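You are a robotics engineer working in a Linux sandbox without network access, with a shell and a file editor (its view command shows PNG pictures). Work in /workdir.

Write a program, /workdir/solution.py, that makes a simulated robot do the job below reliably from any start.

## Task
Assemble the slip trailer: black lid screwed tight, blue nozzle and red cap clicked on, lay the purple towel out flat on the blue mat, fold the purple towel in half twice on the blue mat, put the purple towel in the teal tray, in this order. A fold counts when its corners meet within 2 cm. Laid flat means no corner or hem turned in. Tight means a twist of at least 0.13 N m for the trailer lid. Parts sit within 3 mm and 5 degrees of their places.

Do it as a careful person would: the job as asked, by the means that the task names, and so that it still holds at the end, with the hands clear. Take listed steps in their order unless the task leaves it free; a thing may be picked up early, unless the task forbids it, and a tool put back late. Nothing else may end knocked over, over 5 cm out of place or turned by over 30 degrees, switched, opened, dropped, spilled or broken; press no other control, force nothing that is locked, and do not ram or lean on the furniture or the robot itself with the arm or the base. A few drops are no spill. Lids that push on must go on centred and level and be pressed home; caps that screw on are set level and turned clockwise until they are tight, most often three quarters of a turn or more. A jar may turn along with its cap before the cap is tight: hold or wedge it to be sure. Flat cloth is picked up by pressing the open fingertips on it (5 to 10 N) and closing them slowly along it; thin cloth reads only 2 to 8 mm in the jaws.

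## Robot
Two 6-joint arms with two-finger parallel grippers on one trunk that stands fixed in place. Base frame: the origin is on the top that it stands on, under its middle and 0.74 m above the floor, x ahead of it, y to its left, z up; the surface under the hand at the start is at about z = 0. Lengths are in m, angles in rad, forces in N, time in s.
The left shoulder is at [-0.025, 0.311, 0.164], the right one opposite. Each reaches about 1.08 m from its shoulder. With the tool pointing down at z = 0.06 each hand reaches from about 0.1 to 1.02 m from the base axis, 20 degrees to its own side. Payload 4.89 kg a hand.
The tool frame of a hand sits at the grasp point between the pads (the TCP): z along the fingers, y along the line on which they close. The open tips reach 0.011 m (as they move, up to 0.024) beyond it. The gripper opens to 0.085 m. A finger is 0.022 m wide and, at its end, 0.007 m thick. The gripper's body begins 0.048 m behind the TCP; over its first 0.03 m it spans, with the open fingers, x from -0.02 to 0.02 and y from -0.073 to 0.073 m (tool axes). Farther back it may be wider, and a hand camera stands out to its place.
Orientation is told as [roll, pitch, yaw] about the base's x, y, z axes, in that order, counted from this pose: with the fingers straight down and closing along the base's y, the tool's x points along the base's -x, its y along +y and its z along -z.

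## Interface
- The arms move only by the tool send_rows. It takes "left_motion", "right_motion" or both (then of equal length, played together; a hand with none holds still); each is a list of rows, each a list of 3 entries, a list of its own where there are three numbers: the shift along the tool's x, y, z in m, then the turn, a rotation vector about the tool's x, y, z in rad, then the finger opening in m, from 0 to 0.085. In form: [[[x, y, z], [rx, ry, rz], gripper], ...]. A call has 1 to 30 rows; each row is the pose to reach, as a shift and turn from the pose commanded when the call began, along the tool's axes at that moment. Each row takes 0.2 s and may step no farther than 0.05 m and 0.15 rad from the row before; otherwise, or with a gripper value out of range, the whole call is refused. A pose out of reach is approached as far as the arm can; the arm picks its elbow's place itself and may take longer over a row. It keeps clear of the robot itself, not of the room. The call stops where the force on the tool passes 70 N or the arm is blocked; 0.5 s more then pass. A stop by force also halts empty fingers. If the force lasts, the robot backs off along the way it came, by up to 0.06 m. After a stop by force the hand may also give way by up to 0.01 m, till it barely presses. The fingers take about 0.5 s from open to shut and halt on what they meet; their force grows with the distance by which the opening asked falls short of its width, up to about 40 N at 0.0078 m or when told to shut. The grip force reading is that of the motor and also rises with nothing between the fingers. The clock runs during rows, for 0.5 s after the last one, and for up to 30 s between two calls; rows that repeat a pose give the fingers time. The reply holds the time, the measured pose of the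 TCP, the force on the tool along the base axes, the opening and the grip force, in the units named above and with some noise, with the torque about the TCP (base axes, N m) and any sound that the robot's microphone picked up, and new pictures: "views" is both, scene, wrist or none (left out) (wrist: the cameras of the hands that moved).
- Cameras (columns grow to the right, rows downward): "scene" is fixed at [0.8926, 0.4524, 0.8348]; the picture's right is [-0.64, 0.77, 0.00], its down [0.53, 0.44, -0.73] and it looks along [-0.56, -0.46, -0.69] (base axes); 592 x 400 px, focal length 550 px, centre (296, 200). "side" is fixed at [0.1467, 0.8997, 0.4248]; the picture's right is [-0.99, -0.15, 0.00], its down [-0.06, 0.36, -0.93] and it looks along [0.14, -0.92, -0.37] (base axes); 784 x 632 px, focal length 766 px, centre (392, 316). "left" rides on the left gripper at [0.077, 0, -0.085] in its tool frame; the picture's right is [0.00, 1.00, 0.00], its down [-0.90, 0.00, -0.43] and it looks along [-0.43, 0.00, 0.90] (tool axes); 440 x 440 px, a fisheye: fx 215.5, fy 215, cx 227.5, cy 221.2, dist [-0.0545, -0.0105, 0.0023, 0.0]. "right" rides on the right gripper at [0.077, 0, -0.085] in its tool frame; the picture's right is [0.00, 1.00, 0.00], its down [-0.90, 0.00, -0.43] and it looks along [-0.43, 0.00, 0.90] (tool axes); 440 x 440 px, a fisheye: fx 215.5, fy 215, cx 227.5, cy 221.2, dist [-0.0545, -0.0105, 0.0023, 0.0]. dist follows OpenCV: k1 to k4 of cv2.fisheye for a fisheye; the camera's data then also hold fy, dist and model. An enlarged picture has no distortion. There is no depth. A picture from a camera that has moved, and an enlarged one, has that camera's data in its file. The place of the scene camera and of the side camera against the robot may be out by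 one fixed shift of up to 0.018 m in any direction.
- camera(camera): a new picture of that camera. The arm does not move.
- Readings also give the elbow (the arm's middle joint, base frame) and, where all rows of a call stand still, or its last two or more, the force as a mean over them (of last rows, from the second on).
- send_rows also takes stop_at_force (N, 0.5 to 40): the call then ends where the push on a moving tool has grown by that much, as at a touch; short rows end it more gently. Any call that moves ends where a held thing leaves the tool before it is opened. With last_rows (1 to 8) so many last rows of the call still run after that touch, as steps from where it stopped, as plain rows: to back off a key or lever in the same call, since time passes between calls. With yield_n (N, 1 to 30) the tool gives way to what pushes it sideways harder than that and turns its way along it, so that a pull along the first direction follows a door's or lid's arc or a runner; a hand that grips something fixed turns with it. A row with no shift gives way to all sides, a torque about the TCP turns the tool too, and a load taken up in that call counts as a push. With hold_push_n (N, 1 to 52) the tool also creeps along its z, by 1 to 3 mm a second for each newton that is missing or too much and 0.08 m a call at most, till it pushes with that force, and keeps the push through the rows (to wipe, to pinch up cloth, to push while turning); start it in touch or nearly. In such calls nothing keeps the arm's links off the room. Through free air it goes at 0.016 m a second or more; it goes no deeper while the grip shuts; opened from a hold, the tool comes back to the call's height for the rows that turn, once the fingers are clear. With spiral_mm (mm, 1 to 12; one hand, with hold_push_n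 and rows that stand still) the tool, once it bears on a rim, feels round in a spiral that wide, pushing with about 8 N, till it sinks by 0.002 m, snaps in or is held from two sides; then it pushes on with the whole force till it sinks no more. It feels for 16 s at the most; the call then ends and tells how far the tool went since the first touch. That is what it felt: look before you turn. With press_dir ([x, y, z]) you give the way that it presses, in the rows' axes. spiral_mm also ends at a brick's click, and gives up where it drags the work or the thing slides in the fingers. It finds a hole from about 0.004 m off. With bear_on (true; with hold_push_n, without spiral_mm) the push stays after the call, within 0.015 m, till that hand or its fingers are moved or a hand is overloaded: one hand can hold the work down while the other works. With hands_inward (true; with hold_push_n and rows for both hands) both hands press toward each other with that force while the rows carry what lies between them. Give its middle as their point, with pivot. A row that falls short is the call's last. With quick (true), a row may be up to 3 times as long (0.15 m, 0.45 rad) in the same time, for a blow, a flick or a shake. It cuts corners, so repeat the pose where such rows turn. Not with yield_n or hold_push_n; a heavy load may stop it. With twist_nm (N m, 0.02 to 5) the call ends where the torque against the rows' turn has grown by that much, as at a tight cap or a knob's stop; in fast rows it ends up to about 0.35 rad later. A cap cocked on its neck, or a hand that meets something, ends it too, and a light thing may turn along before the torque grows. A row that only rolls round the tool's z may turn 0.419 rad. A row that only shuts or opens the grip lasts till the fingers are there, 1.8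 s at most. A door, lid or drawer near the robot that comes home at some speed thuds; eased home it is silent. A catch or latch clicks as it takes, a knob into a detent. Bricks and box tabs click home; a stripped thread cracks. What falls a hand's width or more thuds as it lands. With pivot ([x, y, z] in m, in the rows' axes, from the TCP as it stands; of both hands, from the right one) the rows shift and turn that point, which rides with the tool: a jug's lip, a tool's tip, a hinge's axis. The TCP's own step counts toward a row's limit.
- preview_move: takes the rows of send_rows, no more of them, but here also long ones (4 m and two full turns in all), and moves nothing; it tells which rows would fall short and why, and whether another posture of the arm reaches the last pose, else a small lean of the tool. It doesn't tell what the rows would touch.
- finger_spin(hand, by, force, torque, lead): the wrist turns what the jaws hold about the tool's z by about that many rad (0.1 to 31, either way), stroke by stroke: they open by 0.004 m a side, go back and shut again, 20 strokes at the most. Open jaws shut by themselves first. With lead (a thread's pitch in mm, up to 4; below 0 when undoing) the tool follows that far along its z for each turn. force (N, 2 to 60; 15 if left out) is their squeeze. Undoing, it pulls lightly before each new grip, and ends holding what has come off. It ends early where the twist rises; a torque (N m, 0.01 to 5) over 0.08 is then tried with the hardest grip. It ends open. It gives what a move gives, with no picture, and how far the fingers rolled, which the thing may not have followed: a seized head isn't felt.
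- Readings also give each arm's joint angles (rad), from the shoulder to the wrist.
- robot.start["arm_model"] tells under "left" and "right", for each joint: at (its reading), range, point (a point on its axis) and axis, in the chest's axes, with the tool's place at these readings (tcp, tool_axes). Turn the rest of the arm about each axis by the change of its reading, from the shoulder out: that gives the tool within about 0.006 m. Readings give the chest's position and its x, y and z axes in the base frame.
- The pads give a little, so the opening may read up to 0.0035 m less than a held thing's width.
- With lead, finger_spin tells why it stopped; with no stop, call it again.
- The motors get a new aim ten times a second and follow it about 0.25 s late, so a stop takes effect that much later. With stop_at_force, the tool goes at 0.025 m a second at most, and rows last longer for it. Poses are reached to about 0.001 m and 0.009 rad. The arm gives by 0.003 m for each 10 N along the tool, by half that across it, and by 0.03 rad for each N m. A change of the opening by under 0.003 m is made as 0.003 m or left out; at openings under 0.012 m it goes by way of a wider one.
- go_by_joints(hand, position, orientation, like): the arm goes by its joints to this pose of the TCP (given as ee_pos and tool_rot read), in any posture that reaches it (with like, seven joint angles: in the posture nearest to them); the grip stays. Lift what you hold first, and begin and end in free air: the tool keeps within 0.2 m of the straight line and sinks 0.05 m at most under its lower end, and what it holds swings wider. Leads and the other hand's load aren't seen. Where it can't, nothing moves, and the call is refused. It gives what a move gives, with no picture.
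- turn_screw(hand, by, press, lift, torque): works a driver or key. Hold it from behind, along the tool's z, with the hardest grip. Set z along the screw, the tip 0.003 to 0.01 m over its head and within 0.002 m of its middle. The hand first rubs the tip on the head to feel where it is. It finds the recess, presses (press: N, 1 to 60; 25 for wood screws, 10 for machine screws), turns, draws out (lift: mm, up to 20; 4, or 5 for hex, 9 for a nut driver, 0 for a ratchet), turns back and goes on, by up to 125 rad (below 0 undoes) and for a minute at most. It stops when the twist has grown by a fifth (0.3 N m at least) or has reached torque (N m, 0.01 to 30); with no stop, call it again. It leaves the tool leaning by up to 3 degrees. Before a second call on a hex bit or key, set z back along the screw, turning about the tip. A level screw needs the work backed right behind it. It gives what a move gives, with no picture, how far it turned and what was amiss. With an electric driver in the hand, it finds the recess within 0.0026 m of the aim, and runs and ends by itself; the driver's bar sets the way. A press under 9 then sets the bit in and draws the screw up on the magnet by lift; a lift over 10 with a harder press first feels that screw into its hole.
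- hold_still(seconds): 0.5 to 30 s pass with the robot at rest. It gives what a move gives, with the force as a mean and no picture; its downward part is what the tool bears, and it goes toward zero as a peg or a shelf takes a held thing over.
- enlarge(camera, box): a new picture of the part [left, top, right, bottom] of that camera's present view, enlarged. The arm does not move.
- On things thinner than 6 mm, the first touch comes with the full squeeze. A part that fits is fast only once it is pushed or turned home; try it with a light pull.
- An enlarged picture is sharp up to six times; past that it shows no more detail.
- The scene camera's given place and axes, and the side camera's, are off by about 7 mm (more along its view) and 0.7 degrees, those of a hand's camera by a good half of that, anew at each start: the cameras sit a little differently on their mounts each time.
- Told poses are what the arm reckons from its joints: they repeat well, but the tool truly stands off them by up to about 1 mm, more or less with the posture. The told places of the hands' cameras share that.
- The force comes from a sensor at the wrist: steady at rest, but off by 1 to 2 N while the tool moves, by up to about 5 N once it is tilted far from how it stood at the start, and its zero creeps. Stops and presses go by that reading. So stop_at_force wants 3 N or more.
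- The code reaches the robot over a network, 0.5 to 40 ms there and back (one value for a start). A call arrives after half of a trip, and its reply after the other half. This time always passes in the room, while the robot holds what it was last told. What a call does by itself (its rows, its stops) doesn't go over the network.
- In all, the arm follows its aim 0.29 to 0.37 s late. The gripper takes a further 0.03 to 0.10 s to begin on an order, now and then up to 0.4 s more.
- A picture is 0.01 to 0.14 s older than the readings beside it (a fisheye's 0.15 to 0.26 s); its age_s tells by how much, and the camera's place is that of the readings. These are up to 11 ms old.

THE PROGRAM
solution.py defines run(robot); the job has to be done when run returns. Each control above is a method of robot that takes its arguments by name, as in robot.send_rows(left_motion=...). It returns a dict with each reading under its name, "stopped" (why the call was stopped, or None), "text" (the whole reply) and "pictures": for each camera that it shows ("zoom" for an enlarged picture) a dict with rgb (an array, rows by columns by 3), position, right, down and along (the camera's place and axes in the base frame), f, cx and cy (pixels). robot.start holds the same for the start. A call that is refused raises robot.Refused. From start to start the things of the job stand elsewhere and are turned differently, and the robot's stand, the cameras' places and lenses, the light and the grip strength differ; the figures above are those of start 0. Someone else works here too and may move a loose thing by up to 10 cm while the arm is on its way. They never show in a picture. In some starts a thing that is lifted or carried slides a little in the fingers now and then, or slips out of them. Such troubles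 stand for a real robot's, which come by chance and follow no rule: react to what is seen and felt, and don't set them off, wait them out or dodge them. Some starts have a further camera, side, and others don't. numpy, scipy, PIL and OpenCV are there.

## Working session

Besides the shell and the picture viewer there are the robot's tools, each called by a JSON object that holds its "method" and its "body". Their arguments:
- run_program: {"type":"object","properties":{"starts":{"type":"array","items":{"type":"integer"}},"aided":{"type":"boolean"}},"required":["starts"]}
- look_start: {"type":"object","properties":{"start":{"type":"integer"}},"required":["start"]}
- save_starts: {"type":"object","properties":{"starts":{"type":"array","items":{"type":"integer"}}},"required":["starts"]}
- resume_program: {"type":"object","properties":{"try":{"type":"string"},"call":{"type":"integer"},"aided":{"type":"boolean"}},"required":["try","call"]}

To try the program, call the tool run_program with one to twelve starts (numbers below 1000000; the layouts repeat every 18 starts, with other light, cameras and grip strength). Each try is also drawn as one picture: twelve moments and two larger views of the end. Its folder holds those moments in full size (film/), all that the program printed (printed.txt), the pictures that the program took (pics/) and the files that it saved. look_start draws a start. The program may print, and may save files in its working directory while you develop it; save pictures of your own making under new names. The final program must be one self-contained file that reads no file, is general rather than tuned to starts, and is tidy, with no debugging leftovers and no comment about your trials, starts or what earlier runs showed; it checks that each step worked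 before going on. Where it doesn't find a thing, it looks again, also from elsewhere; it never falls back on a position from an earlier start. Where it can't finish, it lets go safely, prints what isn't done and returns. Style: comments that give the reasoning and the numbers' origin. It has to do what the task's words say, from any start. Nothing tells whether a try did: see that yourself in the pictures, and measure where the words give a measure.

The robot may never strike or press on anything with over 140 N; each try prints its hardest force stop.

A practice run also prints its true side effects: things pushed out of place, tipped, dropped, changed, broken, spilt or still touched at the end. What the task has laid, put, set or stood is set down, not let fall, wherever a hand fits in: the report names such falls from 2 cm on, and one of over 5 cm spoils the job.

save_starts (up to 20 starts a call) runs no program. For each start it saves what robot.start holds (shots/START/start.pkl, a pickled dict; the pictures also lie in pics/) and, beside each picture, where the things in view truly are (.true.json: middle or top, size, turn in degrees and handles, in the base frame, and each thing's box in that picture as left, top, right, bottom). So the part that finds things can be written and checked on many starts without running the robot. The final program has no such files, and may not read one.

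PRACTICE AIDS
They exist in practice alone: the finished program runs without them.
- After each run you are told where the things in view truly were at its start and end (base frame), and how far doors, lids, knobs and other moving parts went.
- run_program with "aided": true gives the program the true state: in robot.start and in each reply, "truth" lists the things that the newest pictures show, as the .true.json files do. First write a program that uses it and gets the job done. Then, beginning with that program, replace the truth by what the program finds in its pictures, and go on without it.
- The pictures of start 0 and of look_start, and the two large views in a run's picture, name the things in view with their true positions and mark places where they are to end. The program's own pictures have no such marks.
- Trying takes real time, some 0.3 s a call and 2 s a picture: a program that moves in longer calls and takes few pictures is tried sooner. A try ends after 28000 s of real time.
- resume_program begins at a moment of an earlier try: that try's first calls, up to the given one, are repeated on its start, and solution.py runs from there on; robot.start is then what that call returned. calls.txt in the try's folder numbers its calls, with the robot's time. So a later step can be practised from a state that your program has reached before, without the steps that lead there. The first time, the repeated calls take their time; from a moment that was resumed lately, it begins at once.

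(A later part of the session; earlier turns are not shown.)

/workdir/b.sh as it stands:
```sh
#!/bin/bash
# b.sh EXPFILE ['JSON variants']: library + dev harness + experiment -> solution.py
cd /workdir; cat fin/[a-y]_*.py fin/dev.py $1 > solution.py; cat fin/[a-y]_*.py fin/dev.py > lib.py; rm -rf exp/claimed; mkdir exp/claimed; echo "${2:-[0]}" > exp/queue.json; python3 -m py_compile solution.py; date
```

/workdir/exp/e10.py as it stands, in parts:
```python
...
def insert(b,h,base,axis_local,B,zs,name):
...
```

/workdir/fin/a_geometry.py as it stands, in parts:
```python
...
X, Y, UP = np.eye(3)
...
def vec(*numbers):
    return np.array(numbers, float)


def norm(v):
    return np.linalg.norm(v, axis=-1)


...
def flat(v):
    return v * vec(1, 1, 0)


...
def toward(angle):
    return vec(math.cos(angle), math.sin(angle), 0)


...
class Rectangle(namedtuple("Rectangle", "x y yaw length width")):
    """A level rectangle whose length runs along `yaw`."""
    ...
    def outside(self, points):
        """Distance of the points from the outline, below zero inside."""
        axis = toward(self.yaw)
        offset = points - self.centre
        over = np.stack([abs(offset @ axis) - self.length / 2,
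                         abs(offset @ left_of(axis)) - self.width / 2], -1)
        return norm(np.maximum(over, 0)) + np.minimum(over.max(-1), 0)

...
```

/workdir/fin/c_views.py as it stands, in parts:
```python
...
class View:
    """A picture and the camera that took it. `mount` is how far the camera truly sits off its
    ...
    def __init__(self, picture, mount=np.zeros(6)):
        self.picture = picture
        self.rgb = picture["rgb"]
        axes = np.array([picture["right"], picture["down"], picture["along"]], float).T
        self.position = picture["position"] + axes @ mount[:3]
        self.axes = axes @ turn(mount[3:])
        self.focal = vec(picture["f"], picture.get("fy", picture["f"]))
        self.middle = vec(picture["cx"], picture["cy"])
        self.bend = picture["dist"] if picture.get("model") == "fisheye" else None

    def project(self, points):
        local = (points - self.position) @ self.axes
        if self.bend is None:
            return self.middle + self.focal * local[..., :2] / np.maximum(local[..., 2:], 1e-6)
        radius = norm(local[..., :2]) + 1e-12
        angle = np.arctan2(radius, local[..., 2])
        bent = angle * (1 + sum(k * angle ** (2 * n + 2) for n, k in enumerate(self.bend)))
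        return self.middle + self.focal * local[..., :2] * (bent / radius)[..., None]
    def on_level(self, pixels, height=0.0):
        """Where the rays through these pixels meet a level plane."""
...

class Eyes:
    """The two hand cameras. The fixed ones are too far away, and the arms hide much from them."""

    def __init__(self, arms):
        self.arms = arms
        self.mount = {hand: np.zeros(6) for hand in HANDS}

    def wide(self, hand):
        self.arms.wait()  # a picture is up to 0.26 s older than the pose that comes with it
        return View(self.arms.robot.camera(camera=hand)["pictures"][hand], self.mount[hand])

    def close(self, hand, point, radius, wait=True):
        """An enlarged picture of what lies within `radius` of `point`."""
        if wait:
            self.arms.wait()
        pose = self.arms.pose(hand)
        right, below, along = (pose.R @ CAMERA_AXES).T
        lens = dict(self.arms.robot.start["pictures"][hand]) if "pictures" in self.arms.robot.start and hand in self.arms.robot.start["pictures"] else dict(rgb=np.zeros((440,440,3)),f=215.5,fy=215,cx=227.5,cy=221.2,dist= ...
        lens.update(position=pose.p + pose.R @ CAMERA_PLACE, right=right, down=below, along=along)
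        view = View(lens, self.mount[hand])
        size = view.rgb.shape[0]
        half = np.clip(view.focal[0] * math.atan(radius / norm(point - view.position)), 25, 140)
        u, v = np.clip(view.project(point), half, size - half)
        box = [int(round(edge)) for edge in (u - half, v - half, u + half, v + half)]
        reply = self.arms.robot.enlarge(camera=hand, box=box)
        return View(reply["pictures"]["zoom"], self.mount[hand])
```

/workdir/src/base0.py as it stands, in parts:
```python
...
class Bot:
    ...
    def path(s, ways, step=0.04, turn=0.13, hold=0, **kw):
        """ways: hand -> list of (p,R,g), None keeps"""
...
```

{"method": "run_program", "body": {"starts": [0,4,6,15,19,21,29,32], "aided": true}}

```text
start 0: the program ran to its end; ended at 150 s after 92 calls; force stops 0; side effects: none; picture: runs/040_start0/film.png
truly, at the start (base frame, m): slip trailer bottle middle [0.543, -0.162, 0.042], turned 14.0 degrees; trailer lid middle [0.409, -0.198, 0.013], turned -108.0 degrees; trailer nozzle middle [0.233, -0.135, 0.007], turned -75.0 degrees; nozzle cap middle [0.278, -0.233, 0.008], turned 59.0 degrees; purple towel middle [0.3, 0.172, 0.021], its own corners [[0.219, 0.154, 0.003], [0.323, 0.248, 0.004], [0.432, 0.155, 0.003], [0.239, 0.075, 0.003]], 29% lying open; blue mat top [0.42, 0.125, 0.0], turned -90.0 degrees; teal tray top [0.489, -0.382, 0.004], turned -85.0 degrees; teal tray middle [0.489, -0.382, 0.02], turned 5.0 degrees
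truly, at the end (base frame, m): slip trailer bottle middle [0.543, -0.162, 0.042], turned 14.0 degrees; trailer lid middle [0.409, -0.198, 0.013], turned -108.0 degrees; trailer nozzle middle [0.233, -0.135, 0.007], turned -75.0 degrees; nozzle cap middle [0.278, -0.233, 0.008], turned 59.0 degrees; purple towel middle [0.3, 0.172, 0.021], its own corners [[0.219, 0.154, 0.003], [0.323, 0.248, 0.004], [0.432, 0.155, 0.003], [0.239, 0.075, 0.003]], 29% lying open; blue mat top [0.42, 0.125, 0.0], turned -90.0 degrees; teal tray top [0.489, -0.382, 0.004], turned -85.0 degrees; teal tray middle [0.489, -0.382, 0.02], turned 5.0 degrees; folded orange t-shirt middle [0.351, 0.55, 0.031], turned -89.0 degrees; folded orange t-shirt middle [0.35, 0.542, 0.01], turned -91.0 degrees; orange t-shirt middle [0.655, 0.575, 0.036], its own corners (two of the hem, then the upper outer ends) [[0.585, 0.573, 0.006], [0.646, 0.574, 0.006], [0.685, 0.479, 0.005], [0.598, 0.656, 0.009]], the middle of its top edge [0.74, 0.577, 0.007], 19% lying open; shirt basket middle [0.65, 0.57, 0.03], turned -90.0 degrees
truly, parts that move: clay scale tare button slides from 0 (shut) to 2 (open) mm: -0 at the start, -0 to -0 on the way, -0 at the end
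done 149.7

start 4: the program ran to its end; ended at 132 s after 85 calls; force stops 0; side effects: none; picture: runs/040_start4/film.png
truly, at the start (base frame, m): slip trailer bottle middle [0.427, -0.225, 0.042], turned -122.0 degrees; trailer lid middle [0.155, -0.22, 0.013], turned -87.0 degrees; trailer nozzle middle [0.309, -0.23, 0.007], turned -28.0 degrees; nozzle cap middle [0.501, -0.227, 0.008], turned 64.0 degrees; purple towel middle [0.25, 0.122, 0.021], its own corners [[0.169, 0.104, 0.003], [0.273, 0.198, 0.004], [0.382, 0.105, 0.003], [0.189, 0.025, 0.003]], 29% lying open; blue mat top [0.37, 0.075, 0.0], turned -90.0 degrees; teal tray top [0.361, -0.447, 0.004], turned -101.0 degrees; teal tray middle [0.361, -0.447, 0.02], turned -11.0 degrees; clay pat middle [0.81, -0.25, 0.134], turned -79.0 degrees; clay pat middle [0.81, -0.325, 0.134], turned -79.0 degrees; clay pat middle [0.81, -0.4, 0.134], turned -81.0 degrees
truly, at the end (base frame, m): slip trailer bottle middle [0.427, -0.225, 0.042], turned -122.0 degrees; trailer lid middle [0.155, -0.22, 0.013], turned -87.0 degrees; trailer nozzle middle [0.309, -0.23, 0.007], turned -28.0 degrees; nozzle cap middle [0.501, -0.227, 0.008], turned 64.0 degrees; purple towel middle [0.25, 0.122, 0.021], its own corners [[0.169, 0.104, 0.003], [0.273, 0.198, 0.004], [0.382, 0.105, 0.003], [0.189, 0.025, 0.003]], 29% lying open; blue mat top [0.37, 0.075, 0.0], turned -90.0 degrees; teal tray top [0.361, -0.447, 0.004], turned -101.0 degrees; teal tray middle [0.361, -0.447, 0.02], turned -11.0 degrees; clay pat middle [0.81, -0.25, 0.134], turned -79.0 degrees; folded orange t-shirt middle [0.301, 0.5, 0.031], turned -89.0 degrees; clay pat middle [0.81, -0.325, 0.134], turned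 -79.0 degrees; folded orange t-shirt middle [0.3, 0.492, 0.01], turned -91.0 degrees; clay pat middle [0.81, -0.4, 0.134], turned -81.0 degrees; orange t-shirt middle [0.605, 0.525, 0.036], its own corners (two of the hem, then the upper outer ends) [[0.535, 0.523, 0.006], [0.596, 0.524, 0.006], [0.635, 0.429, 0.005], [0.548, 0.606, 0.009]], the middle of its top edge [0.69, 0.527, 0.007], 19% lying open; shirt basket middle [0.6, 0.52, 0.03], turned -90.0 degrees
truly, parts that move: clay scale tare button slides from 0 (shut) to 2 (open) mm: -0 at the start, -0 to -0 on the way, -0 at the end
done 132.2

start 6: the program ran to its end; ended at 151 s after 92 calls; force stops 0; side effects: none; picture: runs/040_start6/film.png
truly, at the start (base frame, m): slip trailer bottle middle [0.625, -0.283, 0.042], turned 106.0 degrees; trailer lid middle [0.452, -0.262, 0.013], turned 144.0 degrees; trailer nozzle middle [0.363, -0.27, 0.007], turned 154.0 degrees; nozzle cap middle [0.515, -0.31, 0.008], turned 6.0 degrees; purple towel middle [0.3, 0.072, 0.021], its own corners [[0.219, 0.054, 0.003], [0.323, 0.148, 0.004], [0.432, 0.055, 0.003], [0.239, -0.026, 0.003]], 29% lying open; blue mat top [0.42, 0.025, 0.0], turned -90.0 degrees; teal tray top [0.343, -0.499, 0.004], turned -71.0 degrees; teal tray middle [0.343, -0.499, 0.02], turned 19.0 degrees; clay pat middle [0.86, -0.45, 0.134], turned -81.0 degrees
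truly, at the end (base frame, m): slip trailer bottle middle [0.625, -0.283, 0.042], turned 106.0 degrees; trailer lid middle [0.452, -0.262, 0.013], turned 144.0 degrees; trailer nozzle middle [0.363, -0.27, 0.007], turned 154.0 degrees; nozzle cap middle [0.515, -0.31, 0.008], turned 6.0 degrees; purple towel middle [0.3, 0.072, 0.021], its own corners [[0.219, 0.054, 0.003], [0.323, 0.148, 0.004], [0.432, 0.055, 0.003], [0.239, -0.026, 0.003]], 29% lying open; blue mat top [0.42, 0.025, 0.0], turned -90.0 degrees; teal tray top [0.343, -0.499, 0.004], turned -71.0 degrees; teal tray middle [0.343, -0.499, 0.02], turned 19.0 degrees; folded orange t-shirt middle [0.351, 0.45, 0.031], turned -89.0 degrees; clay pat middle [0.86, -0.3, 0.134], turned -79.0 degrees; folded orange t-shirt middle [0.35, 0.442, 0.01], turned -91.0 degrees; clay pat middle [0.86, -0.375, 0.134], turned -79.0 degrees; clay pat middle [0.86, -0.45, 0.134], turned -81.0 degrees; orange t-shirt middle [0.655, 0.475, 0.036], its own corners (two of the hem, then the upper outer ends) [[0.585, 0.473, 0.006], [0.647, 0.474, 0.006], [0.685, 0.379, 0.005], [0.598, 0.555, 0.009]], the middle of its top edge [0.74, 0.477, 0.007], 19% lying open
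truly, parts that move: clay scale tare button slides from 0 (shut) to 2 (open) mm: -0 at the start, -0 to -0 on the way, -0 at the end
done 150.8

start 15: the program ran to its end; ended at 149 s after 93 calls; force stops 0; side effects: none; picture: runs/040_start15/film.png
truly, at the start (base frame, m): slip trailer bottle middle [0.119, -0.085, 0.042], turned -110.0 degrees; trailer lid middle [0.21, -0.16, 0.013], turned -161.0 degrees; trailer nozzle middle [0.499, -0.137, 0.007], turned -173.0 degrees; nozzle cap middle [0.309, -0.167, 0.008], turned 119.0 degrees; purple towel middle [0.25, 0.222, 0.021], its own corners [[0.169, 0.204, 0.003], [0.273, 0.298, 0.004], [0.382, 0.205, 0.003], [0.189, 0.125, 0.003]], 29% lying open; blue mat top [0.37, 0.175, 0.0], turned -90.0 degrees; teal tray top [0.315, -0.351, 0.004], turned -80.0 degrees; round sponge middle [0.82, -0.41, 0.134]; clay pat middle [0.81, -0.15, 0.134], turned -79.0 degrees; teal tray middle [0.315, -0.351, 0.02], turned 10.0 degrees; clay pat middle [0.81, -0.3, 0.134], turned -81.0 degrees; clay pat middle [0.81, -0.225, 0.134], turned -79.0 degrees; tile press die tray middle [0.92, -0.612, 0.141], slid to 0.0 (shut 0.0, open 0.115); word stamp middle [0.79, -0.81, 0.149], turned -175.0 degrees
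truly, at the end (base frame, m): slip trailer bottle middle [0.119, -0.085, 0.042], turned -110.0 degrees; trailer lid middle [0.21, -0.16, 0.013], turned -161.0 degrees; trailer nozzle middle [0.499, -0.137, 0.007], turned -173.0 degrees; nozzle cap middle [0.309, -0.167, 0.008], turned 119.0 degrees; purple towel middle [0.25, 0.222, 0.021], its own corners [[0.169, 0.204, 0.003], [0.273, 0.298, 0.004], [0.382, 0.205, 0.003], [0.189, 0.125, 0.003]], 29% lying open; blue mat top [0.37, 0.175, 0.0], turned -90.0 degrees; teal tray top [0.315, -0.351, 0.004], turned -80.0 degrees; teal tray middle [0.315, -0.351, 0.02], turned 10.0 degrees; folded orange t-shirt middle [0.301, 0.6, 0.031], turned -89.0 degrees; folded orange t-shirt middle [0.3, 0.592, 0.01], turned -91.0 degrees; orange t-shirt middle [0.605, 0.625, 0.036], its own corners (two of the hem, then the upper outer ends) [[0.535, 0.623, 0.006], [0.596, 0.624, 0.006], [0.635, 0.529, 0.005], [0.548, 0.706, 0.009]], the middle of its top edge [0.69, 0.627, 0.007], 19% lying open; shirt basket middle [0.6, 0.62, 0.03], turned -90.0 degrees
truly, parts that move: tile press die tray slides from 0 (shut) to 115 (open) mm: 0 at the start, 0 to 0 on the way, 0 at the end; clay scale tare button slides from 0 (shut) to 2 (open) mm: -0 at the start, -0 to -0 on the way, -0 at the end
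done 149.0

start 19: the program ran to its end; ended at 147 s after 92 calls; force stops 0; side effects: none; picture: runs/040_start19/film.png
truly, at the start (base frame, m): slip trailer bottle middle [0.511, -0.189, 0.042], turned -31.0 degrees; trailer lid middle [0.213, -0.176, 0.013], turned -91.0 degrees; trailer nozzle middle [0.337, -0.222, 0.007], turned -31.0 degrees; nozzle cap middle [0.248, -0.225, 0.008], turned 94.0 degrees; purple towel middle [0.25, 0.172, 0.021], its own corners [[0.169, 0.154, 0.003], [0.273, 0.248, 0.004], [0.382, 0.155, 0.003], [0.189, 0.075, 0.003]], 29% lying open; blue mat top [0.37, 0.125, 0.0], turned -90.0 degrees; teal tray top [0.42, -0.414, 0.004], turned -75.0 degrees; teal tray middle [0.42, -0.414, 0.02], turned 15.0 degrees; word stamp middle [0.79, -0.86, 0.149], turned -175.0 degrees
truly, at the end (base frame, m): slip trailer bottle middle [0.511, -0.189, 0.042], turned -31.0 degrees; trailer lid middle [0.213, -0.176, 0.013], turned -91.0 degrees; trailer nozzle middle [0.337, -0.222, 0.007], turned -31.0 degrees; nozzle cap middle [0.248, -0.225, 0.008], turned 94.0 degrees; purple towel middle [0.25, 0.172, 0.021], its own corners [[0.169, 0.154, 0.003], [0.273, 0.248, 0.004], [0.382, 0.155, 0.003], [0.189, 0.075, 0.003]], 29% lying open; blue mat top [0.37, 0.125, 0.0], turned -90.0 degrees; teal tray top [0.42, -0.414, 0.004], turned -75.0 degrees; teal tray middle [0.42, -0.414, 0.02], turned 15.0 degrees; folded orange t-shirt middle [0.301, 0.55, 0.031], turned -89.0 degrees; folded orange t-shirt middle [0.3, 0.542, 0.01], turned -91.0 degrees; orange t-shirt middle [0.605, 0.575, 0.036], its own corners (two of the hem, then the upper outer ends) [[0.535, 0.573, 0.006], [0.596, 0.574, 0.006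], [0.635, 0.479, 0.005], [0.548, 0.656, 0.009]], the middle of its top edge [0.69, 0.577, 0.007], 19% lying open; shirt basket middle [0.6, 0.57, 0.03], turned -90.0 degrees
truly, parts that move: clay scale tare button slides from 0 (shut) to 2 (open) mm: -0 at the start, -0 to -0 on the way, -0 at the end
done 146.8

start 21: the program ran to its end; ended at 151 s after 92 calls; force stops 0; side effects: none; picture: runs/040_start21/film.png
truly, at the start (base frame, m): slip trailer bottle middle [0.501, -0.186, 0.042], turned -41.0 degrees; trailer lid middle [0.402, -0.205, 0.013], turned 78.0 degrees; trailer nozzle middle [0.348, -0.168, 0.007], turned 51.0 degrees; nozzle cap middle [0.301, -0.201, 0.008], turned -13.0 degrees; purple towel middle [0.3, 0.172, 0.021], its own corners [[0.219, 0.154, 0.003], [0.323, 0.248, 0.004], [0.432, 0.155, 0.003], [0.239, 0.074, 0.003]], 29% lying open; blue mat top [0.42, 0.125, 0.0], turned -90.0 degrees; teal tray top [0.417, -0.397, 0.004], turned -77.0 degrees; teal tray middle [0.417, -0.397, 0.02], turned 13.0 degrees; clay pat middle [0.86, -0.2, 0.134], turned -79.0 degrees; clay pat middle [0.86, -0.275, 0.134], turned -79.0 degrees
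truly, at the end (base frame, m): slip trailer bottle middle [0.501, -0.186, 0.042], turned -41.0 degrees; trailer lid middle [0.402, -0.205, 0.013], turned 78.0 degrees; trailer nozzle middle [0.348, -0.168, 0.007], turned 51.0 degrees; nozzle cap middle [0.301, -0.201, 0.008], turned -13.0 degrees; purple towel middle [0.3, 0.172, 0.021], its own corners [[0.219, 0.154, 0.003], [0.323, 0.248, 0.004], [0.432, 0.155, 0.003], [0.239, 0.074, 0.003]], 29% lying open; blue mat top [0.42, 0.125, 0.0], turned -90.0 degrees; teal tray top [0.417, -0.397, 0.004], turned -77.0 degrees; teal tray middle [0.417, -0.397, 0.02], turned 13.0 degrees; folded orange t-shirt middle [0.351, 0.55, 0.031], turned -89.0 degrees; folded orange t-shirt middle [0.35, 0.542, 0.01], turned -91.0 degrees; orange t-shirt middle [0.655, 0.575, 0.036], its own corners (two of the hem, then the upper outer ends) [[0.585, 0.573, 0.006], [0.647, 0.574, 0.006], [0.685, 0.479, 0.005], [0.598, 0.655, 0.009]], the middle of its top edge [0.74, 0.577, 0.007], 19% lying open; shirt basket middle [0.65, 0.57, 0.03], turned -90.0 degrees
truly, parts that move: clay scale tare button slides from 0 (shut) to 2 (open) mm: -0 at the start, -0 to -0 on the way, -0 at the end
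done 151.2

start 29: the program ran to its end; ended at 133 s after 85 calls; force stops 0; side effects: none; picture: runs/040_start29/film.png
truly, at the start (base frame, m): slip trailer bottle middle [0.305, -0.176, 0.042], turned -87.0 degrees; trailer lid middle [0.515, -0.187, 0.013], turned -126.0 degrees; trailer nozzle middle [0.214, -0.283, 0.007], turned -98.0 degrees; nozzle cap middle [0.462, -0.167, 0.008], turned 176.0 degrees; purple towel middle [0.3, 0.172, 0.021], its own corners [[0.219, 0.154, 0.003], [0.323, 0.248, 0.004], [0.432, 0.155, 0.003], [0.239, 0.075, 0.003]], 29% lying open; blue mat top [0.42, 0.125, 0.0], turned -90.0 degrees; teal tray top [0.499, -0.397, 0.004], turned -87.0 degrees; teal tray middle [0.499, -0.397, 0.02], turned 3.0 degrees; clay pat middle [0.86, -0.2, 0.134], turned -79.0 degrees
truly, at the end (base frame, m): slip trailer bottle middle [0.305, -0.176, 0.042], turned -87.0 degrees; trailer lid middle [0.515, -0.187, 0.013], turned -126.0 degrees; trailer nozzle middle [0.214, -0.283, 0.007], turned -98.0 degrees; nozzle cap middle [0.462, -0.167, 0.008], turned 176.0 degrees; purple towel middle [0.3, 0.172, 0.021], its own corners [[0.219, 0.154, 0.003], [0.323, 0.248, 0.004], [0.432, 0.155, 0.003], [0.239, 0.075, 0.003]], 29% lying open; blue mat top [0.42, 0.125, 0.0], turned -90.0 degrees; teal tray top [0.499, -0.397, 0.004], turned -87.0 degrees; teal tray middle [0.499, -0.397, 0.02], turned 3.0 degrees; folded orange t-shirt middle [0.351, 0.55, 0.031], turned -89.0 degrees; folded orange t-shirt middle [0.35, 0.542, 0.01], turned -91.0 degrees; clay pat middle [0.86, -0.2, 0.134], turned -79.0 degrees; clay pat middle [0.86, -0.275, 0.134], turned -79.0 degrees; orange t-shirt middle [0.655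, 0.575, 0.036], its own corners (two of the hem, then the upper outer ends) [[0.585, 0.573, 0.006], [0.646, 0.574, 0.006], [0.685, 0.479, 0.005], [0.598, 0.656, 0.009]], the middle of its top edge [0.74, 0.577, 0.007], 19% lying open; shirt basket middle [0.65, 0.57, 0.03], turned -90.0 degrees
truly, parts that move: clay scale tare button slides from 0 (shut) to 2 (open) mm: -0 at the start, -0 to -0 on the way, -0 at the end
done 132.9

start 32: the program ran to its end; ended at 99 s after 68 calls; force stops 0; side effects: none; picture: runs/040_start32/film.png
truly, at the start (base frame, m): slip trailer bottle middle [0.384, -0.231, 0.042], turned -91.0 degrees; trailer lid middle [0.245, -0.283, 0.013], turned -71.0 degrees; trailer nozzle middle [0.182, -0.213, 0.007], turned -64.0 degrees; nozzle cap middle [0.114, -0.266, 0.008], turned 71.0 degrees; purple towel middle [0.25, 0.122, 0.021], its own corners [[0.169, 0.104, 0.003], [0.273, 0.198, 0.004], [0.382, 0.105, 0.003], [0.189, 0.024, 0.003]], 29% lying open; blue mat top [0.37, 0.075, 0.0], turned -90.0 degrees; teal tray top [0.409, -0.452, 0.004], turned -94.0 degrees; clay pat middle [0.81, -0.25, 0.134], turned -79.0 degrees; clay pat middle [0.81, -0.325, 0.134], turned -79.0 degrees; teal tray middle [0.409, -0.452, 0.02], turned -4.0 degrees
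truly, at the end (base frame, m): slip trailer bottle middle [0.384, -0.231, 0.042], turned -91.0 degrees; trailer lid middle [0.245, -0.283, 0.013], turned -71.0 degrees; trailer nozzle middle [0.182, -0.213, 0.007], turned -64.0 degrees; nozzle cap middle [0.114, -0.266, 0.008], turned 71.0 degrees; purple towel middle [0.25, 0.122, 0.021], its own corners [[0.169, 0.104, 0.003], [0.273, 0.198, 0.004], [0.382, 0.105, 0.003], [0.189, 0.024, 0.003]], 29% lying open; blue mat top [0.37, 0.075, 0.0], turned -90.0 degrees; teal tray top [0.409, -0.452, 0.004], turned -94.0 degrees; folded orange t-shirt middle [0.301, 0.5, 0.031], turned -89.0 degrees; folded orange t-shirt middle [0.3, 0.492, 0.01], turned -91.0 degrees; teal tray middle [0.409, -0.452, 0.02], turned -4.0 degrees; orange t-shirt middle [0.605, 0.525, 0.036], its own corners (two of the hem, then the upper outer ends) [[0.535, 0.523, 0.006], [0.597, 0.524, 0.006], [0.635, 0.429, 0.005], [0.548, 0.605, 0.009]], the middle of its top edge [0.69, 0.527, 0.007], 19% lying open; shirt basket middle [0.6, 0.52, 0.03], turned -90.0 degrees
truly, parts that move: clay scale tare button slides from 0 (shut) to 2 (open) mm: -0 at the start, -0 to -0 on the way, -0 at the end
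done 99.1
```

```bash
cd /workdir; cat > off.py <<'E'
# offline helpers
import sys,glob,pickle
sys.path.insert(0,'/workdir')
from lib import *
def load(run,tag=None,cam=None,kind=None):
    out=[]
    for f in sorted(glob.glob('/workdir/runs/%s/d/*.pkl'%run)):
        d=pickle.load(open(f,'rb')); d['file']=f
        k='wide' if d['pic'].get('model')=='fisheye' else 'zoom'
        if (tag is None or d['tag']==tag or (isinstance(tag,tuple) and d['tag'] in tag)) and cam in (None,d['cam']) and kind in (None,k): out.append(d)
    return out
def sheet(ims,cols,size,out='/workdir/v/m.png'):
    ims=[cv2.resize(np.ascontiguousarray(i if i.ndim==3 else np.dstack([i]*3)).astype(np.uint8),(size,int(size*i.shape[0]/i.shape[1])),interpolation=cv2.INTER_AREA) for i in ims]
    h=max(i.shape[0] for i in ims); W=np.zeros((h*((len(ims)+cols-1)//cols),size*cols,3),np.uint8)
    for k,i in enumerate(ims): W[k//cols*h:k//cols*h+i.shape[0],k%cols*size:(k%cols+1)*size]=i
    cv2.imwrite(out,W[...,::-1])
RUNS=['040_start%d'%s for s in (0,4,6,15,19,21,29,32)]
E
python3 - <<'E'
from off import *
d=load('040_start0'); print([(x['tag'][:4],round(x['pic']['f'])) for x in d])
sheet([x['pic']['rgb'] for x in d if x['pic'].get('model')!='fisheye'],8,220)
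E
```

```text
[('cal', 216), ('cal', 103), ('cal', 216), ('cal', 103), ('cal', 216), ('cal', 177), ('cal', 216), ('cal', 176), ('cal', 216), ('cal', 103), ('cal', 216), ('cal', 484), ('cal', 216), ('cal', 491), ('cal', 216), ('cal', 495), ('cal', 216), ('cal', 491), ('cal', 216), ('surv', 262), ('cal', 216), ('surv', 262), ('cal', 216), ('surv', 257), ('slip', 573), ('slip', 839), ('slip', 754), ('trai', 671), ('trai', 951), ('trai', 874), ('trai', 702), ('trai', 971), ('trai', 888), ('nozz', 701), ('nozz', 971), ('nozz', 892)]
```

View /workdir/v/m.png

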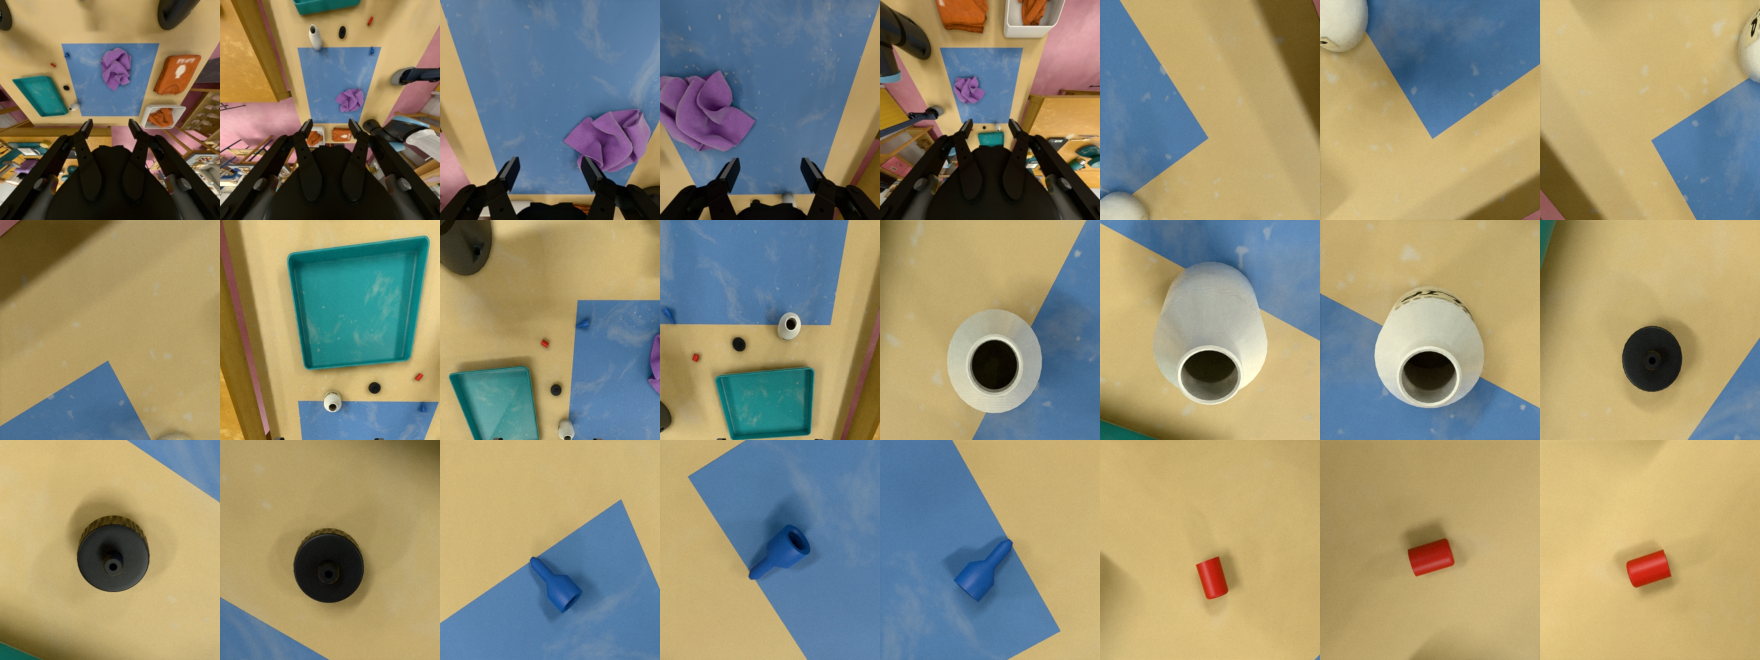

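```bash
cd /workdir; python3 - <<'E'
from off import *
import json
S={}
def add(k,v,P,r=1):
    u=v.project(P); H,W=v.rgb.shape[:2]
    if 15<u[0]<W-15 and 15<u[1]<H*(0.6 if v.bend is not None else 0.95):
        x,y=np.round(u).astype(int); S.setdefault(k,[]).append(np.median(v.rgb[y-r:y+r+1,x-r:x+r+1].reshape(-1,3),0))
rng=np.random.default_rng(0)
items=[(d['pic'],d['truth'],d['tag']) for r in RUNS for d in load(r)]
for s in range(18):
    st=pickle.load(open(f'shots/{s}/start.pkl','rb'))
    for c in('left','right'):
        items.append((st['pictures'][c],{t['name']:t for t in json.load(open(f'shots/{s}/pics/000_{c}.true.json'))['things']},'st'))
for pic,T,tag in items:
    v=View(pic)
    if 'blue mat' in T:
        M=vec(*T['blue mat']['top'])
        for _ in range(6): add('mat',v,M+vec(rng.uniform(0.05,0.22),rng.uniform(-.2,.25),0)); add('table',v,M+vec(rng.uniform(0.26,0.3),rng.uniform(-.15,.2),0)); add('table',v,M+vec(rng.uniform(-0.1,0.2),-0.29,0))
    for n,k,dz in(('purple towel','towel',0.02),('teal tray','tray',0)):
        if n in T and 'centre' in T[n]:
            for _ in range(4): add(k,v,vec(*T[n]['centre'])+vec(*rng.uniform(-.04,.04,2),dz))
    if tag in T:
        c=vec(*T[tag]['centre'])
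        for _ in range(12):
            if 'bottle' in tag: add('bottle',v,c+0.021*toward(rng.uniform(0,7))+0.022*UP)
            else: add(tag,v,c+vec(*rng.uniform(-.002,.002,2),0.003)*(3 if 'lid' in tag else 1))
    if tag=='trailer nozzle':
        for _ in range(60): add('near nozzle',v,flat(c)+rng.uniform(0.023,0.028)*toward(rng.uniform(0,7)))
img=np.full((800,900,3),255,np.uint8); col={'mat':(0,120,255),'table':(200,180,0),'towel':(160,0,200),'tray':(0,160,140),'bottle':(130,130,130),'trailer lid':(0,0,0),'trailer nozzle':(0,0,160),'nozzle cap':(255,0,0),'near nozzle':(255,120,120)}
P=lambda a,b:(int(450+a*170),int(450-b*220))
for t in np.arange(-2.5,2.6,0.5):
    cv2.line(img,P(t,-2),P(t,2),(220,220,220)); cv2.line(img,P(-3,t),P(3,t),(220,220,220)); cv2.putText(img,'%.1f'%t,P(t,-1.5),0,.4,(0,0,0)); cv2.putText(img,'%.1f'%t,P(-2.6,t),0,.4,(0,0,0))
for k,v in S.items():
    v=np.array(v); L=np.log(v+10.); a,b=L[:,0]-L[:,1],L[:,2]-L[:,1]
    print(k,len(v),'rgb',np.median(v,0),'max',np.percentile(v.max(1),[2,50,98]),'a',np.percentile(a,[3,50,97]),'b',np.percentile(b,[3,50,97]))
    for x,y in zip(a,b): cv2.circle(img,P(x,y),1,col[k],-1)
cv2.imwrite('v/m.png',img[...,::-1])
E
```

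```text
mat 804 rgb [ 81.5 119.  159. ] max [  0.   159.   198.88] a [-0.4619 -0.3483  0.    ] b [0.     0.2632 0.3339]
table 1778 rgb [180. 161. 112.] max [  2. 180. 229.] a [-0.0336  0.1025  0.1651] b [-0.4674 -0.3488  0.    ]
towel 430 rgb [114.   78.5 135. ] max [ 27.94 135.   182.42] a [0.1804 0.3458 0.715 ] b [0.3084 0.507  0.8732]
tray 447 rgb [ 34. 134. 134.] max [ 98.92 136.   179.08] a [-1.5489 -1.1886 -0.4868] b [-0.0435  0.      0.05  ]
bottle 288 rgb [177.  176.5 158. ] max [ 74.96 179.   253.26] a [-0.0501 -0.0057  0.1127] b [-0.3997 -0.1213 -0.0219]
trailer lid 240 rgb [19. 19. 16.] max [ 0. 21. 54.] a [-0.1952 -0.0351  0.1415] b [-0.5473 -0.0318  0.2376]
trailer nozzle 240 rgb [ 22.  68. 122.] max [ 71.12 122.   156.22] a [-1.2434 -0.8691 -0.3145] b [0.3322 0.5518 0.6059]
near nozzle 1200 rgb [167. 150. 110.] max [123. 169. 207.] a [-0.4184  0.0986  0.1496] b [-0.4774 -0.3605  0.2936]
nozzle cap 252 rgb [165.  34.  20.] max [129.04 165.   204.98] a [0.8121 1.3804 1.5728] b [-0.9924 -0.3515 -0.0953]
```

View /workdir/v/m.png

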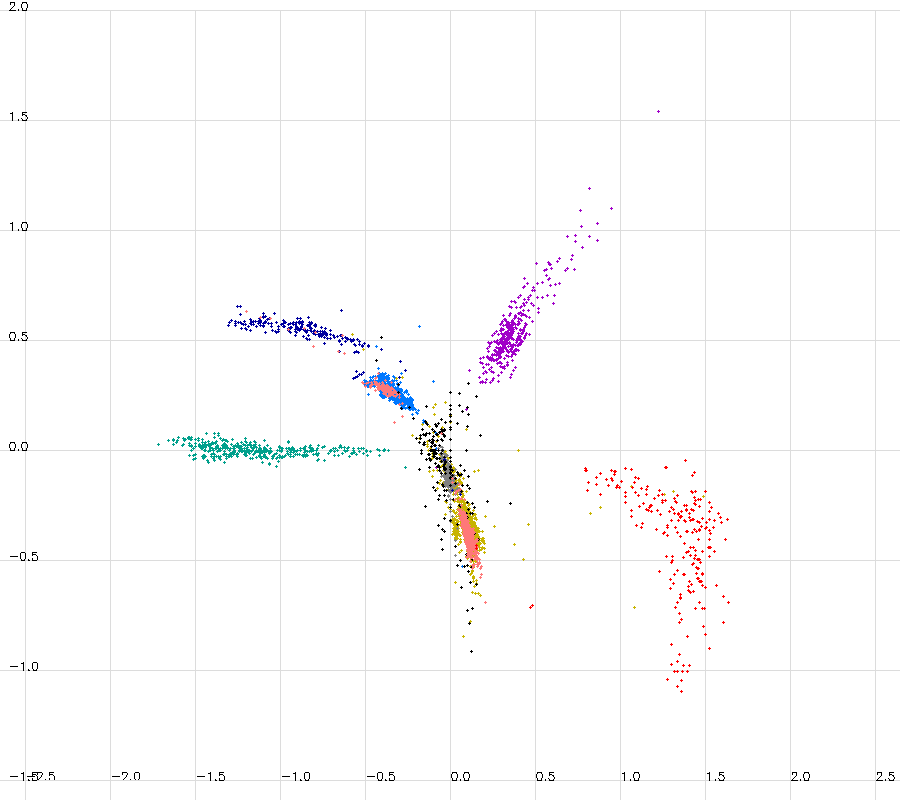

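```bash
cd /workdir; python3 - <<'E'
import re
s=open('fin/c_views.py').read()
s=s.replace('''        self.bend = picture["dist"] if picture.get("model") == "fisheye" else None
''','''        self.bend = picture["dist"] if picture.get("model") == "fisheye" else None

    def colours(self):
        """Red over green and blue over green, as logarithms, and the brightness. The two ratios
        hardly change with light and shadow; the 10 keeps the grain of dark pixels out of them."""
        soft = cv2.GaussianBlur(self.rgb.astype(np.float32), (0, 0), 0.8)
        red, green, blue = np.moveaxis(np.log(soft + 10), 2, 0)
        return red - green, blue - green, soft.max(axis=2)
''')
s=s.replace('25, 140)','25, 110)')
s=s.replace('''class Eyes:''','''def grown(mask, pixels):
    return cv2.dilate(mask.astype(np.uint8), np.ones((2 * pixels + 1,) * 2, np.uint8)) > 0


def cleaned(mask, pixels=1):
    """The mask without what is thinner than 2 * pixels + 1."""
    return grown(~grown(~mask, pixels), pixels)


def crossings(score, near):
    """The places within the mask `near` where `score` passes zero, to a fraction of a pixel."""
    found = []
    for image, mask, order in ((score, near, [1, 0]), (score.T, near.T, [0, 1])):
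        rows, columns = np.nonzero((image[:-1] * image[1:] < 0) & mask[:-1] & mask[1:])
        before, after = image[rows, columns], image[rows + 1, columns]
        found.append(np.column_stack([rows + before / (before - after), columns])[:, order])
    return np.concatenate(found)


def thinned(points, count):
    return points[:: max(1, len(points) // count)]


def patches(mask, smallest=12):
    """The outer contours of the mask's patches, the largest first."""
    contours, _ = cv2.findContours(mask.astype(np.uint8), cv2.RETR_EXTERNAL, cv2.CHAIN_APPROX_NONE)
    contours = [c[:, 0] for c in contours if cv2.contourArea(c) >= smallest]
    return sorted(contours, key=cv2.contourArea, reverse=True)


# The two colour ratios of the things, as the hand cameras show them (red, blue):
#   table (0.1, -0.35)   mat (-0.35, 0.27)   towel (0.35, 0.5)   tray (-1.2, 0)
#   nozzle (-0.9, 0.55)   cap (1.4, -0.35)   bottle (0, -0.12)
# The limits below lie about halfway between a thing and what may be next to it.

def is_table(red, blue, light):
    return (blue < -0.2) & (abs(red - 0.1) < 0.2) & (light > 50)


def is_mat(red, blue, light):
    return (red < -0.12) & (blue > 0.12) & (blue > -0.35 * red) & (light > 50)


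def mat_rim(view):
    """Pixels where the mat borders on the bare table."""
    red, blue, light = view.colours()
    mat, table = cleaned(is_mat(red, blue, light), 2), cleaned(is_table(red, blue, light), 2)
    if not mat.any() or not table.any():
        return np.zeros((0, 2))
    tint = blue - red
    halfway = (np.median(tint[mat]) + np.median(tint[table])) / 2
    return thinned(crossings(tint - halfway, grown(mat, 3) & grown(table, 3)), 300)


def calibrate(views, mat):
    """The mount of a hand camera, and the mat, that best explain the mat's edges in all views.

    The camera sits some 4 mm and 0.4 degrees off its told place, more than the lid's thread
    forgives. That error turns with the hand and the mat does not, which tells the two apart."""
    rims = [mat_rim(view) for view in views]
    expected = vec(0.004, 0.004, 0.006, 0.007, 0.007, 0.007)

    def misses(values):
        mount, shape = values[:6], Rectangle(*values[6:])
        parts = [0.3 * mount / expected, 0.3 * (values[6:] - mat) / 0.01]
        for view, rim in zip(views, rims):
            view = View(view.picture, mount)
            points = view.on_level(rim)
            # In pixels, roughly: the same miss counts for less the farther away it is seen.
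            pixel = norm(points - view.position) ** 2 / view.position[2] / view.focal[0]
            parts.append(shape.outside(points) / pixel)
        return np.concatenate(parts)

    values = np.concatenate([np.zeros(6), mat])
    for scale in (8.0, 2.0, 0.6):
        values = least_squares(misses, values, loss="cauchy", f_scale=scale, x_scale=0.01).x
    return values[:6], Rectangle(*values[6:]), np.median(abs(misses(values)))


class Eyes:''')
open('fin/c_views.py','w').write(s)
E
./b.sh exp/f1.py; python3 - <<'E'
from off import *
CAL={}
for r in RUNS:
    for h in HANDS:
        D=load(r,'cal',h); M=D[0]['truth']['blue mat']['top']; mat=Rectangle(M[0]+0.003,M[1]-0.003,0.01,0.485,0.545)
        for name,sel in (('wide',[d for d in D if 'dist' in d['pic']]),('zoom',[d for d in D if 'dist' not in d['pic']]),('all',D)):
            t=time.time(); m,sh,res=calibrate([View(d['pic']) for d in sel],mat)
            print(r[4:],h[0],name,len(sel),np.round(1e3*m,1),np.round(1e3*(np.array(sh)-[M[0],M[1],0,0.48,0.55]),1),'%.2f'%res,'%.1fs'%(time.time()-t))
            CAL[r,h,name]=m
pickle.dump(CAL,open('v/cal.pkl','wb'))
E
```

```text
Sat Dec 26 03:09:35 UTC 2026
start0 l wide 5 [-2.   0.7 -2.9 -2.9  3.4 -3.1] [-1.5 -1.   4.8 -3.2 -4.2] 0.11 0.2s
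start0 l zoom 5 [-2.5  0.4 -1.1 -3.3  3.6 -2.7] [-1.4 -1.   5.  -5.7 -6.7] 0.06 0.2s
start0 l all 10 [-2.6  0.6 -2.3 -3.1  5.2 -5.9] [-1.4 -1.2  8.2 -4.  -5. ] 0.08 0.4s
start0 r wide 7 [  1.2  -2.7  -8.1  -6.5  -0.2 -10. ] [-0.6  1.3  2.9 -1.9 -1.4] 0.07 0.3s
start0 r zoom 4 [  23.5   -6.    -9.5  -14.6  -60.6 -121.6] [-22.1 -18.4  82.5  -0.7  -0.3] 0.10 0.3s
start0 r all 11 [ 0.4 -3.5 -8.5 -8.1  0.6 -9.1] [-0.4  1.9  2.4 -1.6  0.1] 0.16 0.5s
start4 l wide 5 [-2.7  2.   1.3 -7.2 -0.8 -2.2] [ 2.2 -1.1  3.8 -3.  -3.3] 0.10 0.2s
start4 l zoom 5 [-3.4  1.5  3.  -7.7  0.1 -2.1] [ 2.3 -1.3  4.6 -5.4 -5.3] 0.04 0.2s
start4 l all 10 [-3.   1.8  1.7 -7.3 -0.  -2.9] [ 2.2 -1.2  4.8 -3.5 -3.8] 0.08 0.3s
start4 r wide 7 [ 0.6 -1.2 -1.5 -8.8  2.7 -2.7] [ 0.5 -1.6 -0.3 -2.6 -2.5] 0.08 0.3s
start4 r zoom 4 [ -0.4  -0.4  -7.1 -11.6 -36.5 103.8] [  26.4   20.1 -113.7    9.6  -11. ] 0.03 0.3s
start4 r all 11 [ -0.3  -2.   -1.9 -10.3   3.8  -2.3] [ 0.5 -1.  -0.4 -2.4 -1.2] 0.20 0.5s
start6 l wide 5 [-1.2  4.  -1.7 -4.2 -4.5 -1.5] [-0.4  0.2 -3.8 -3.1 -3.6] 0.11 0.2s
start6 l zoom 5 [-2.   3.4  0.1 -4.9 -2.2 -5.5] [-0.3 -0.   0.9 -5.7 -6. ] 0.06 0.2s
start6 l all 10 [-1.4  3.9 -1.3 -4.4 -4.6 -0.7] [-0.4  0.2 -4.7 -3.6 -4.1] 0.10 0.4s
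start6 r wide 7 [ 2.2 -0.3 -6.  -0.4 -1.  -0.8] [-0.   1.7 -0.7 -0.8  0.8] 0.10 0.3s
start6 r zoom 4 [  2.3   9.5 -37.6  -5.7  -1.1  -6.3] [-2.9 -2.8  4.6  2.2 -5.1] 0.06 0.2s
start6 r all 11 [ 1.2 -0.9 -6.8 -1.8  0.3  0.2] [-0.   2.4 -1.1 -0.3  2.5] 0.21 0.4s
start15 l wide 5 [ 0.6 -0.1 -0.4  5.6  2.8 -9.5] [-1.  -0.2  8.2 -2.1 -2.5] 0.11 0.2s
start15 l zoom 5 [ 0.4 -0.4  1.3  5.7  1.6 -6.3] [-0.9 -0.1  5.  -4.4 -4.8] 0.05 0.2s
start15 l all 10 [ -0.   -0.2   0.1   5.7   5.1 -13.5] [-0.9 -0.4 12.8 -2.8 -3.3] 0.09 0.3s
start15 r wide 7 [ 2.1 -0.8  5.3 -7.7  2.  -3.6] [ 1.7  0.9 -2.9 -1.5 -1.8] 0.09 0.3s
start15 r zoom 4 [   75.2  -386.1    35.6 -1045.2   580.9  2161.5] [ 1607.7    -5.4 -2215.9  1592.3  1265.4] 0.42 3.1s
start15 r all 11 [ 1.2 -1.7  5.5 -9.1  3.4 -2.6] [ 1.8  1.3 -2.9 -1.5 -0.5] 0.20 0.4s
start19 l wide 5 [ 0.4  0.3  5.7 -3.1  3.7 -6.8] [ 0.7 -0.6  1.6 -1.9 -2.7] 0.09 0.2s
start19 l zoom 5 [ 0.2 -0.   7.2 -3.3  2.7 -4.5] [ 1.  -0.4 -0.1 -4.3 -5. ] 0.03 0.2s
start19 l all 10 [ 0.1  0.1  6.1 -3.2  4.4 -7.7] [ 0.8 -0.6  2.9 -2.6 -3.4] 0.08 0.3s
start19 r wide 7 [ 2.3 -4.7 -0.9 -8.4 -2.3  4. ] [-0.5 -1.  -0.9 -0.6 -1.7] 0.08 0.3s
start19 r zoom 4 [-16.9  -2.8 -34.  -42.9  74.1  -1.6] [-10.2  -9.9  33.8   0.   -2. ] 0.05 0.4s
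start19 r all 11 [  1.4  -5.7  -0.9 -10.1  -1.    4.2] [-0.5 -0.7 -0.4 -0.6 -0.4] 0.18 0.4s
start21 l wide 5 [-2.5  0.3  2.3  2.1  1.3  4.1] [ 0.9  0.7 -4.9 -2.4 -2.5] 0.11 0.2s
start21 l zoom 5 [-3.2  0.   3.3  2.1  3.3  0.1] [ 0.9  0.3 -0.4 -4.  -3.7] 0.06 0.2s
start21 l all 10 [-2.6  0.2  2.6  2.2  0.5  7. ] [ 0.9  0.8 -8.  -2.9 -2.9] 0.10 0.4s
start21 r wide 7 [ 3.6 -1.1 -4.6 -5.3 10.4  0.3] [ 1.6  0.5 -0.2 -1.5  0.2] 0.08 0.3s
start21 r zoom 4 [ 18.7   6.1 -15.4   7.8 -56.7   3. ] [  5.7   3.1 -28.7   6.2  -7.9] 0.05 0.3s
start21 r all 11 [ 2.7 -2.  -4.9 -7.  11.5  1.3] [ 1.8  1.2 -0.6 -1.4  1.6] 0.19 0.4s
start29 l wide 5 [-1.5  0.7 13.2 -6.5 10.6 -1.8] [ 0.   0.4 10.5 -3.5 -4.3] 0.10 0.2s
start29 l zoom 5 [-1.8  0.6 14.7 -6.6  9.8  0.9] [ 0.2  0.5  8.3 -5.7 -6.3] 0.05 0.2s
start29 l all 10 [-1.9  0.7 13.6 -6.5 11.5 -2.5] [ 0.1  0.4 11.6 -4.1 -4.9] 0.08 0.4s
start29 r wide 7 [-1.5 -2.5 -2.9  2.8  1.4 -5.2] [ 1.1 -1.1 -0.7 -1.8 -0.8] 0.09 0.3s
start29 r zoom 4 [-9.5 -8.1  8.2 -1.2 34.5  0.4] [-2.9 -4.8  7.3  2.2 -4.1] 0.08 0.2s
start29 r all 11 [-2.4 -3.3 -3.1  1.4  2.5 -4.1] [ 1.3 -0.5 -1.2 -1.6  0.6] 0.17 0.5s
start32 l wide 5 [ 1.1  2.4  2.2 -7.3  4.3 -7.4] [-0.5 -1.4  7.2 -2.4 -3.3] 0.09 0.2s
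start32 l zoom 5 [ 0.9  2.   4.  -7.8  3.8 -6.1] [-0.3 -1.4  6.6 -4.9 -5.6] 0.04 0.2s
start32 l all 10 [  0.3   2.2   2.8  -7.5   7.9 -14.2] [-0.4 -1.8 15.1 -3.1 -4. ] 0.08 0.3s
start32 r wide 7 [-0.8  1.7  4.8 -5.3  8.   4.8] [ 0.3  1.3 -1.  -1.6 -0.8] 0.10 0.3s
start32 r zoom 4 [ -31.7  -16.3  -34.9 -123.   113.1   48.6] [-2.2 -1.9  1.6  2.5 -5.5] 0.07 0.2s
start32 r all 11 [-1.6  1.1  4.5 -6.4  8.8  5.7] [ 0.5  1.8 -1.5 -1.3  0.4] 0.20 0.4s
```

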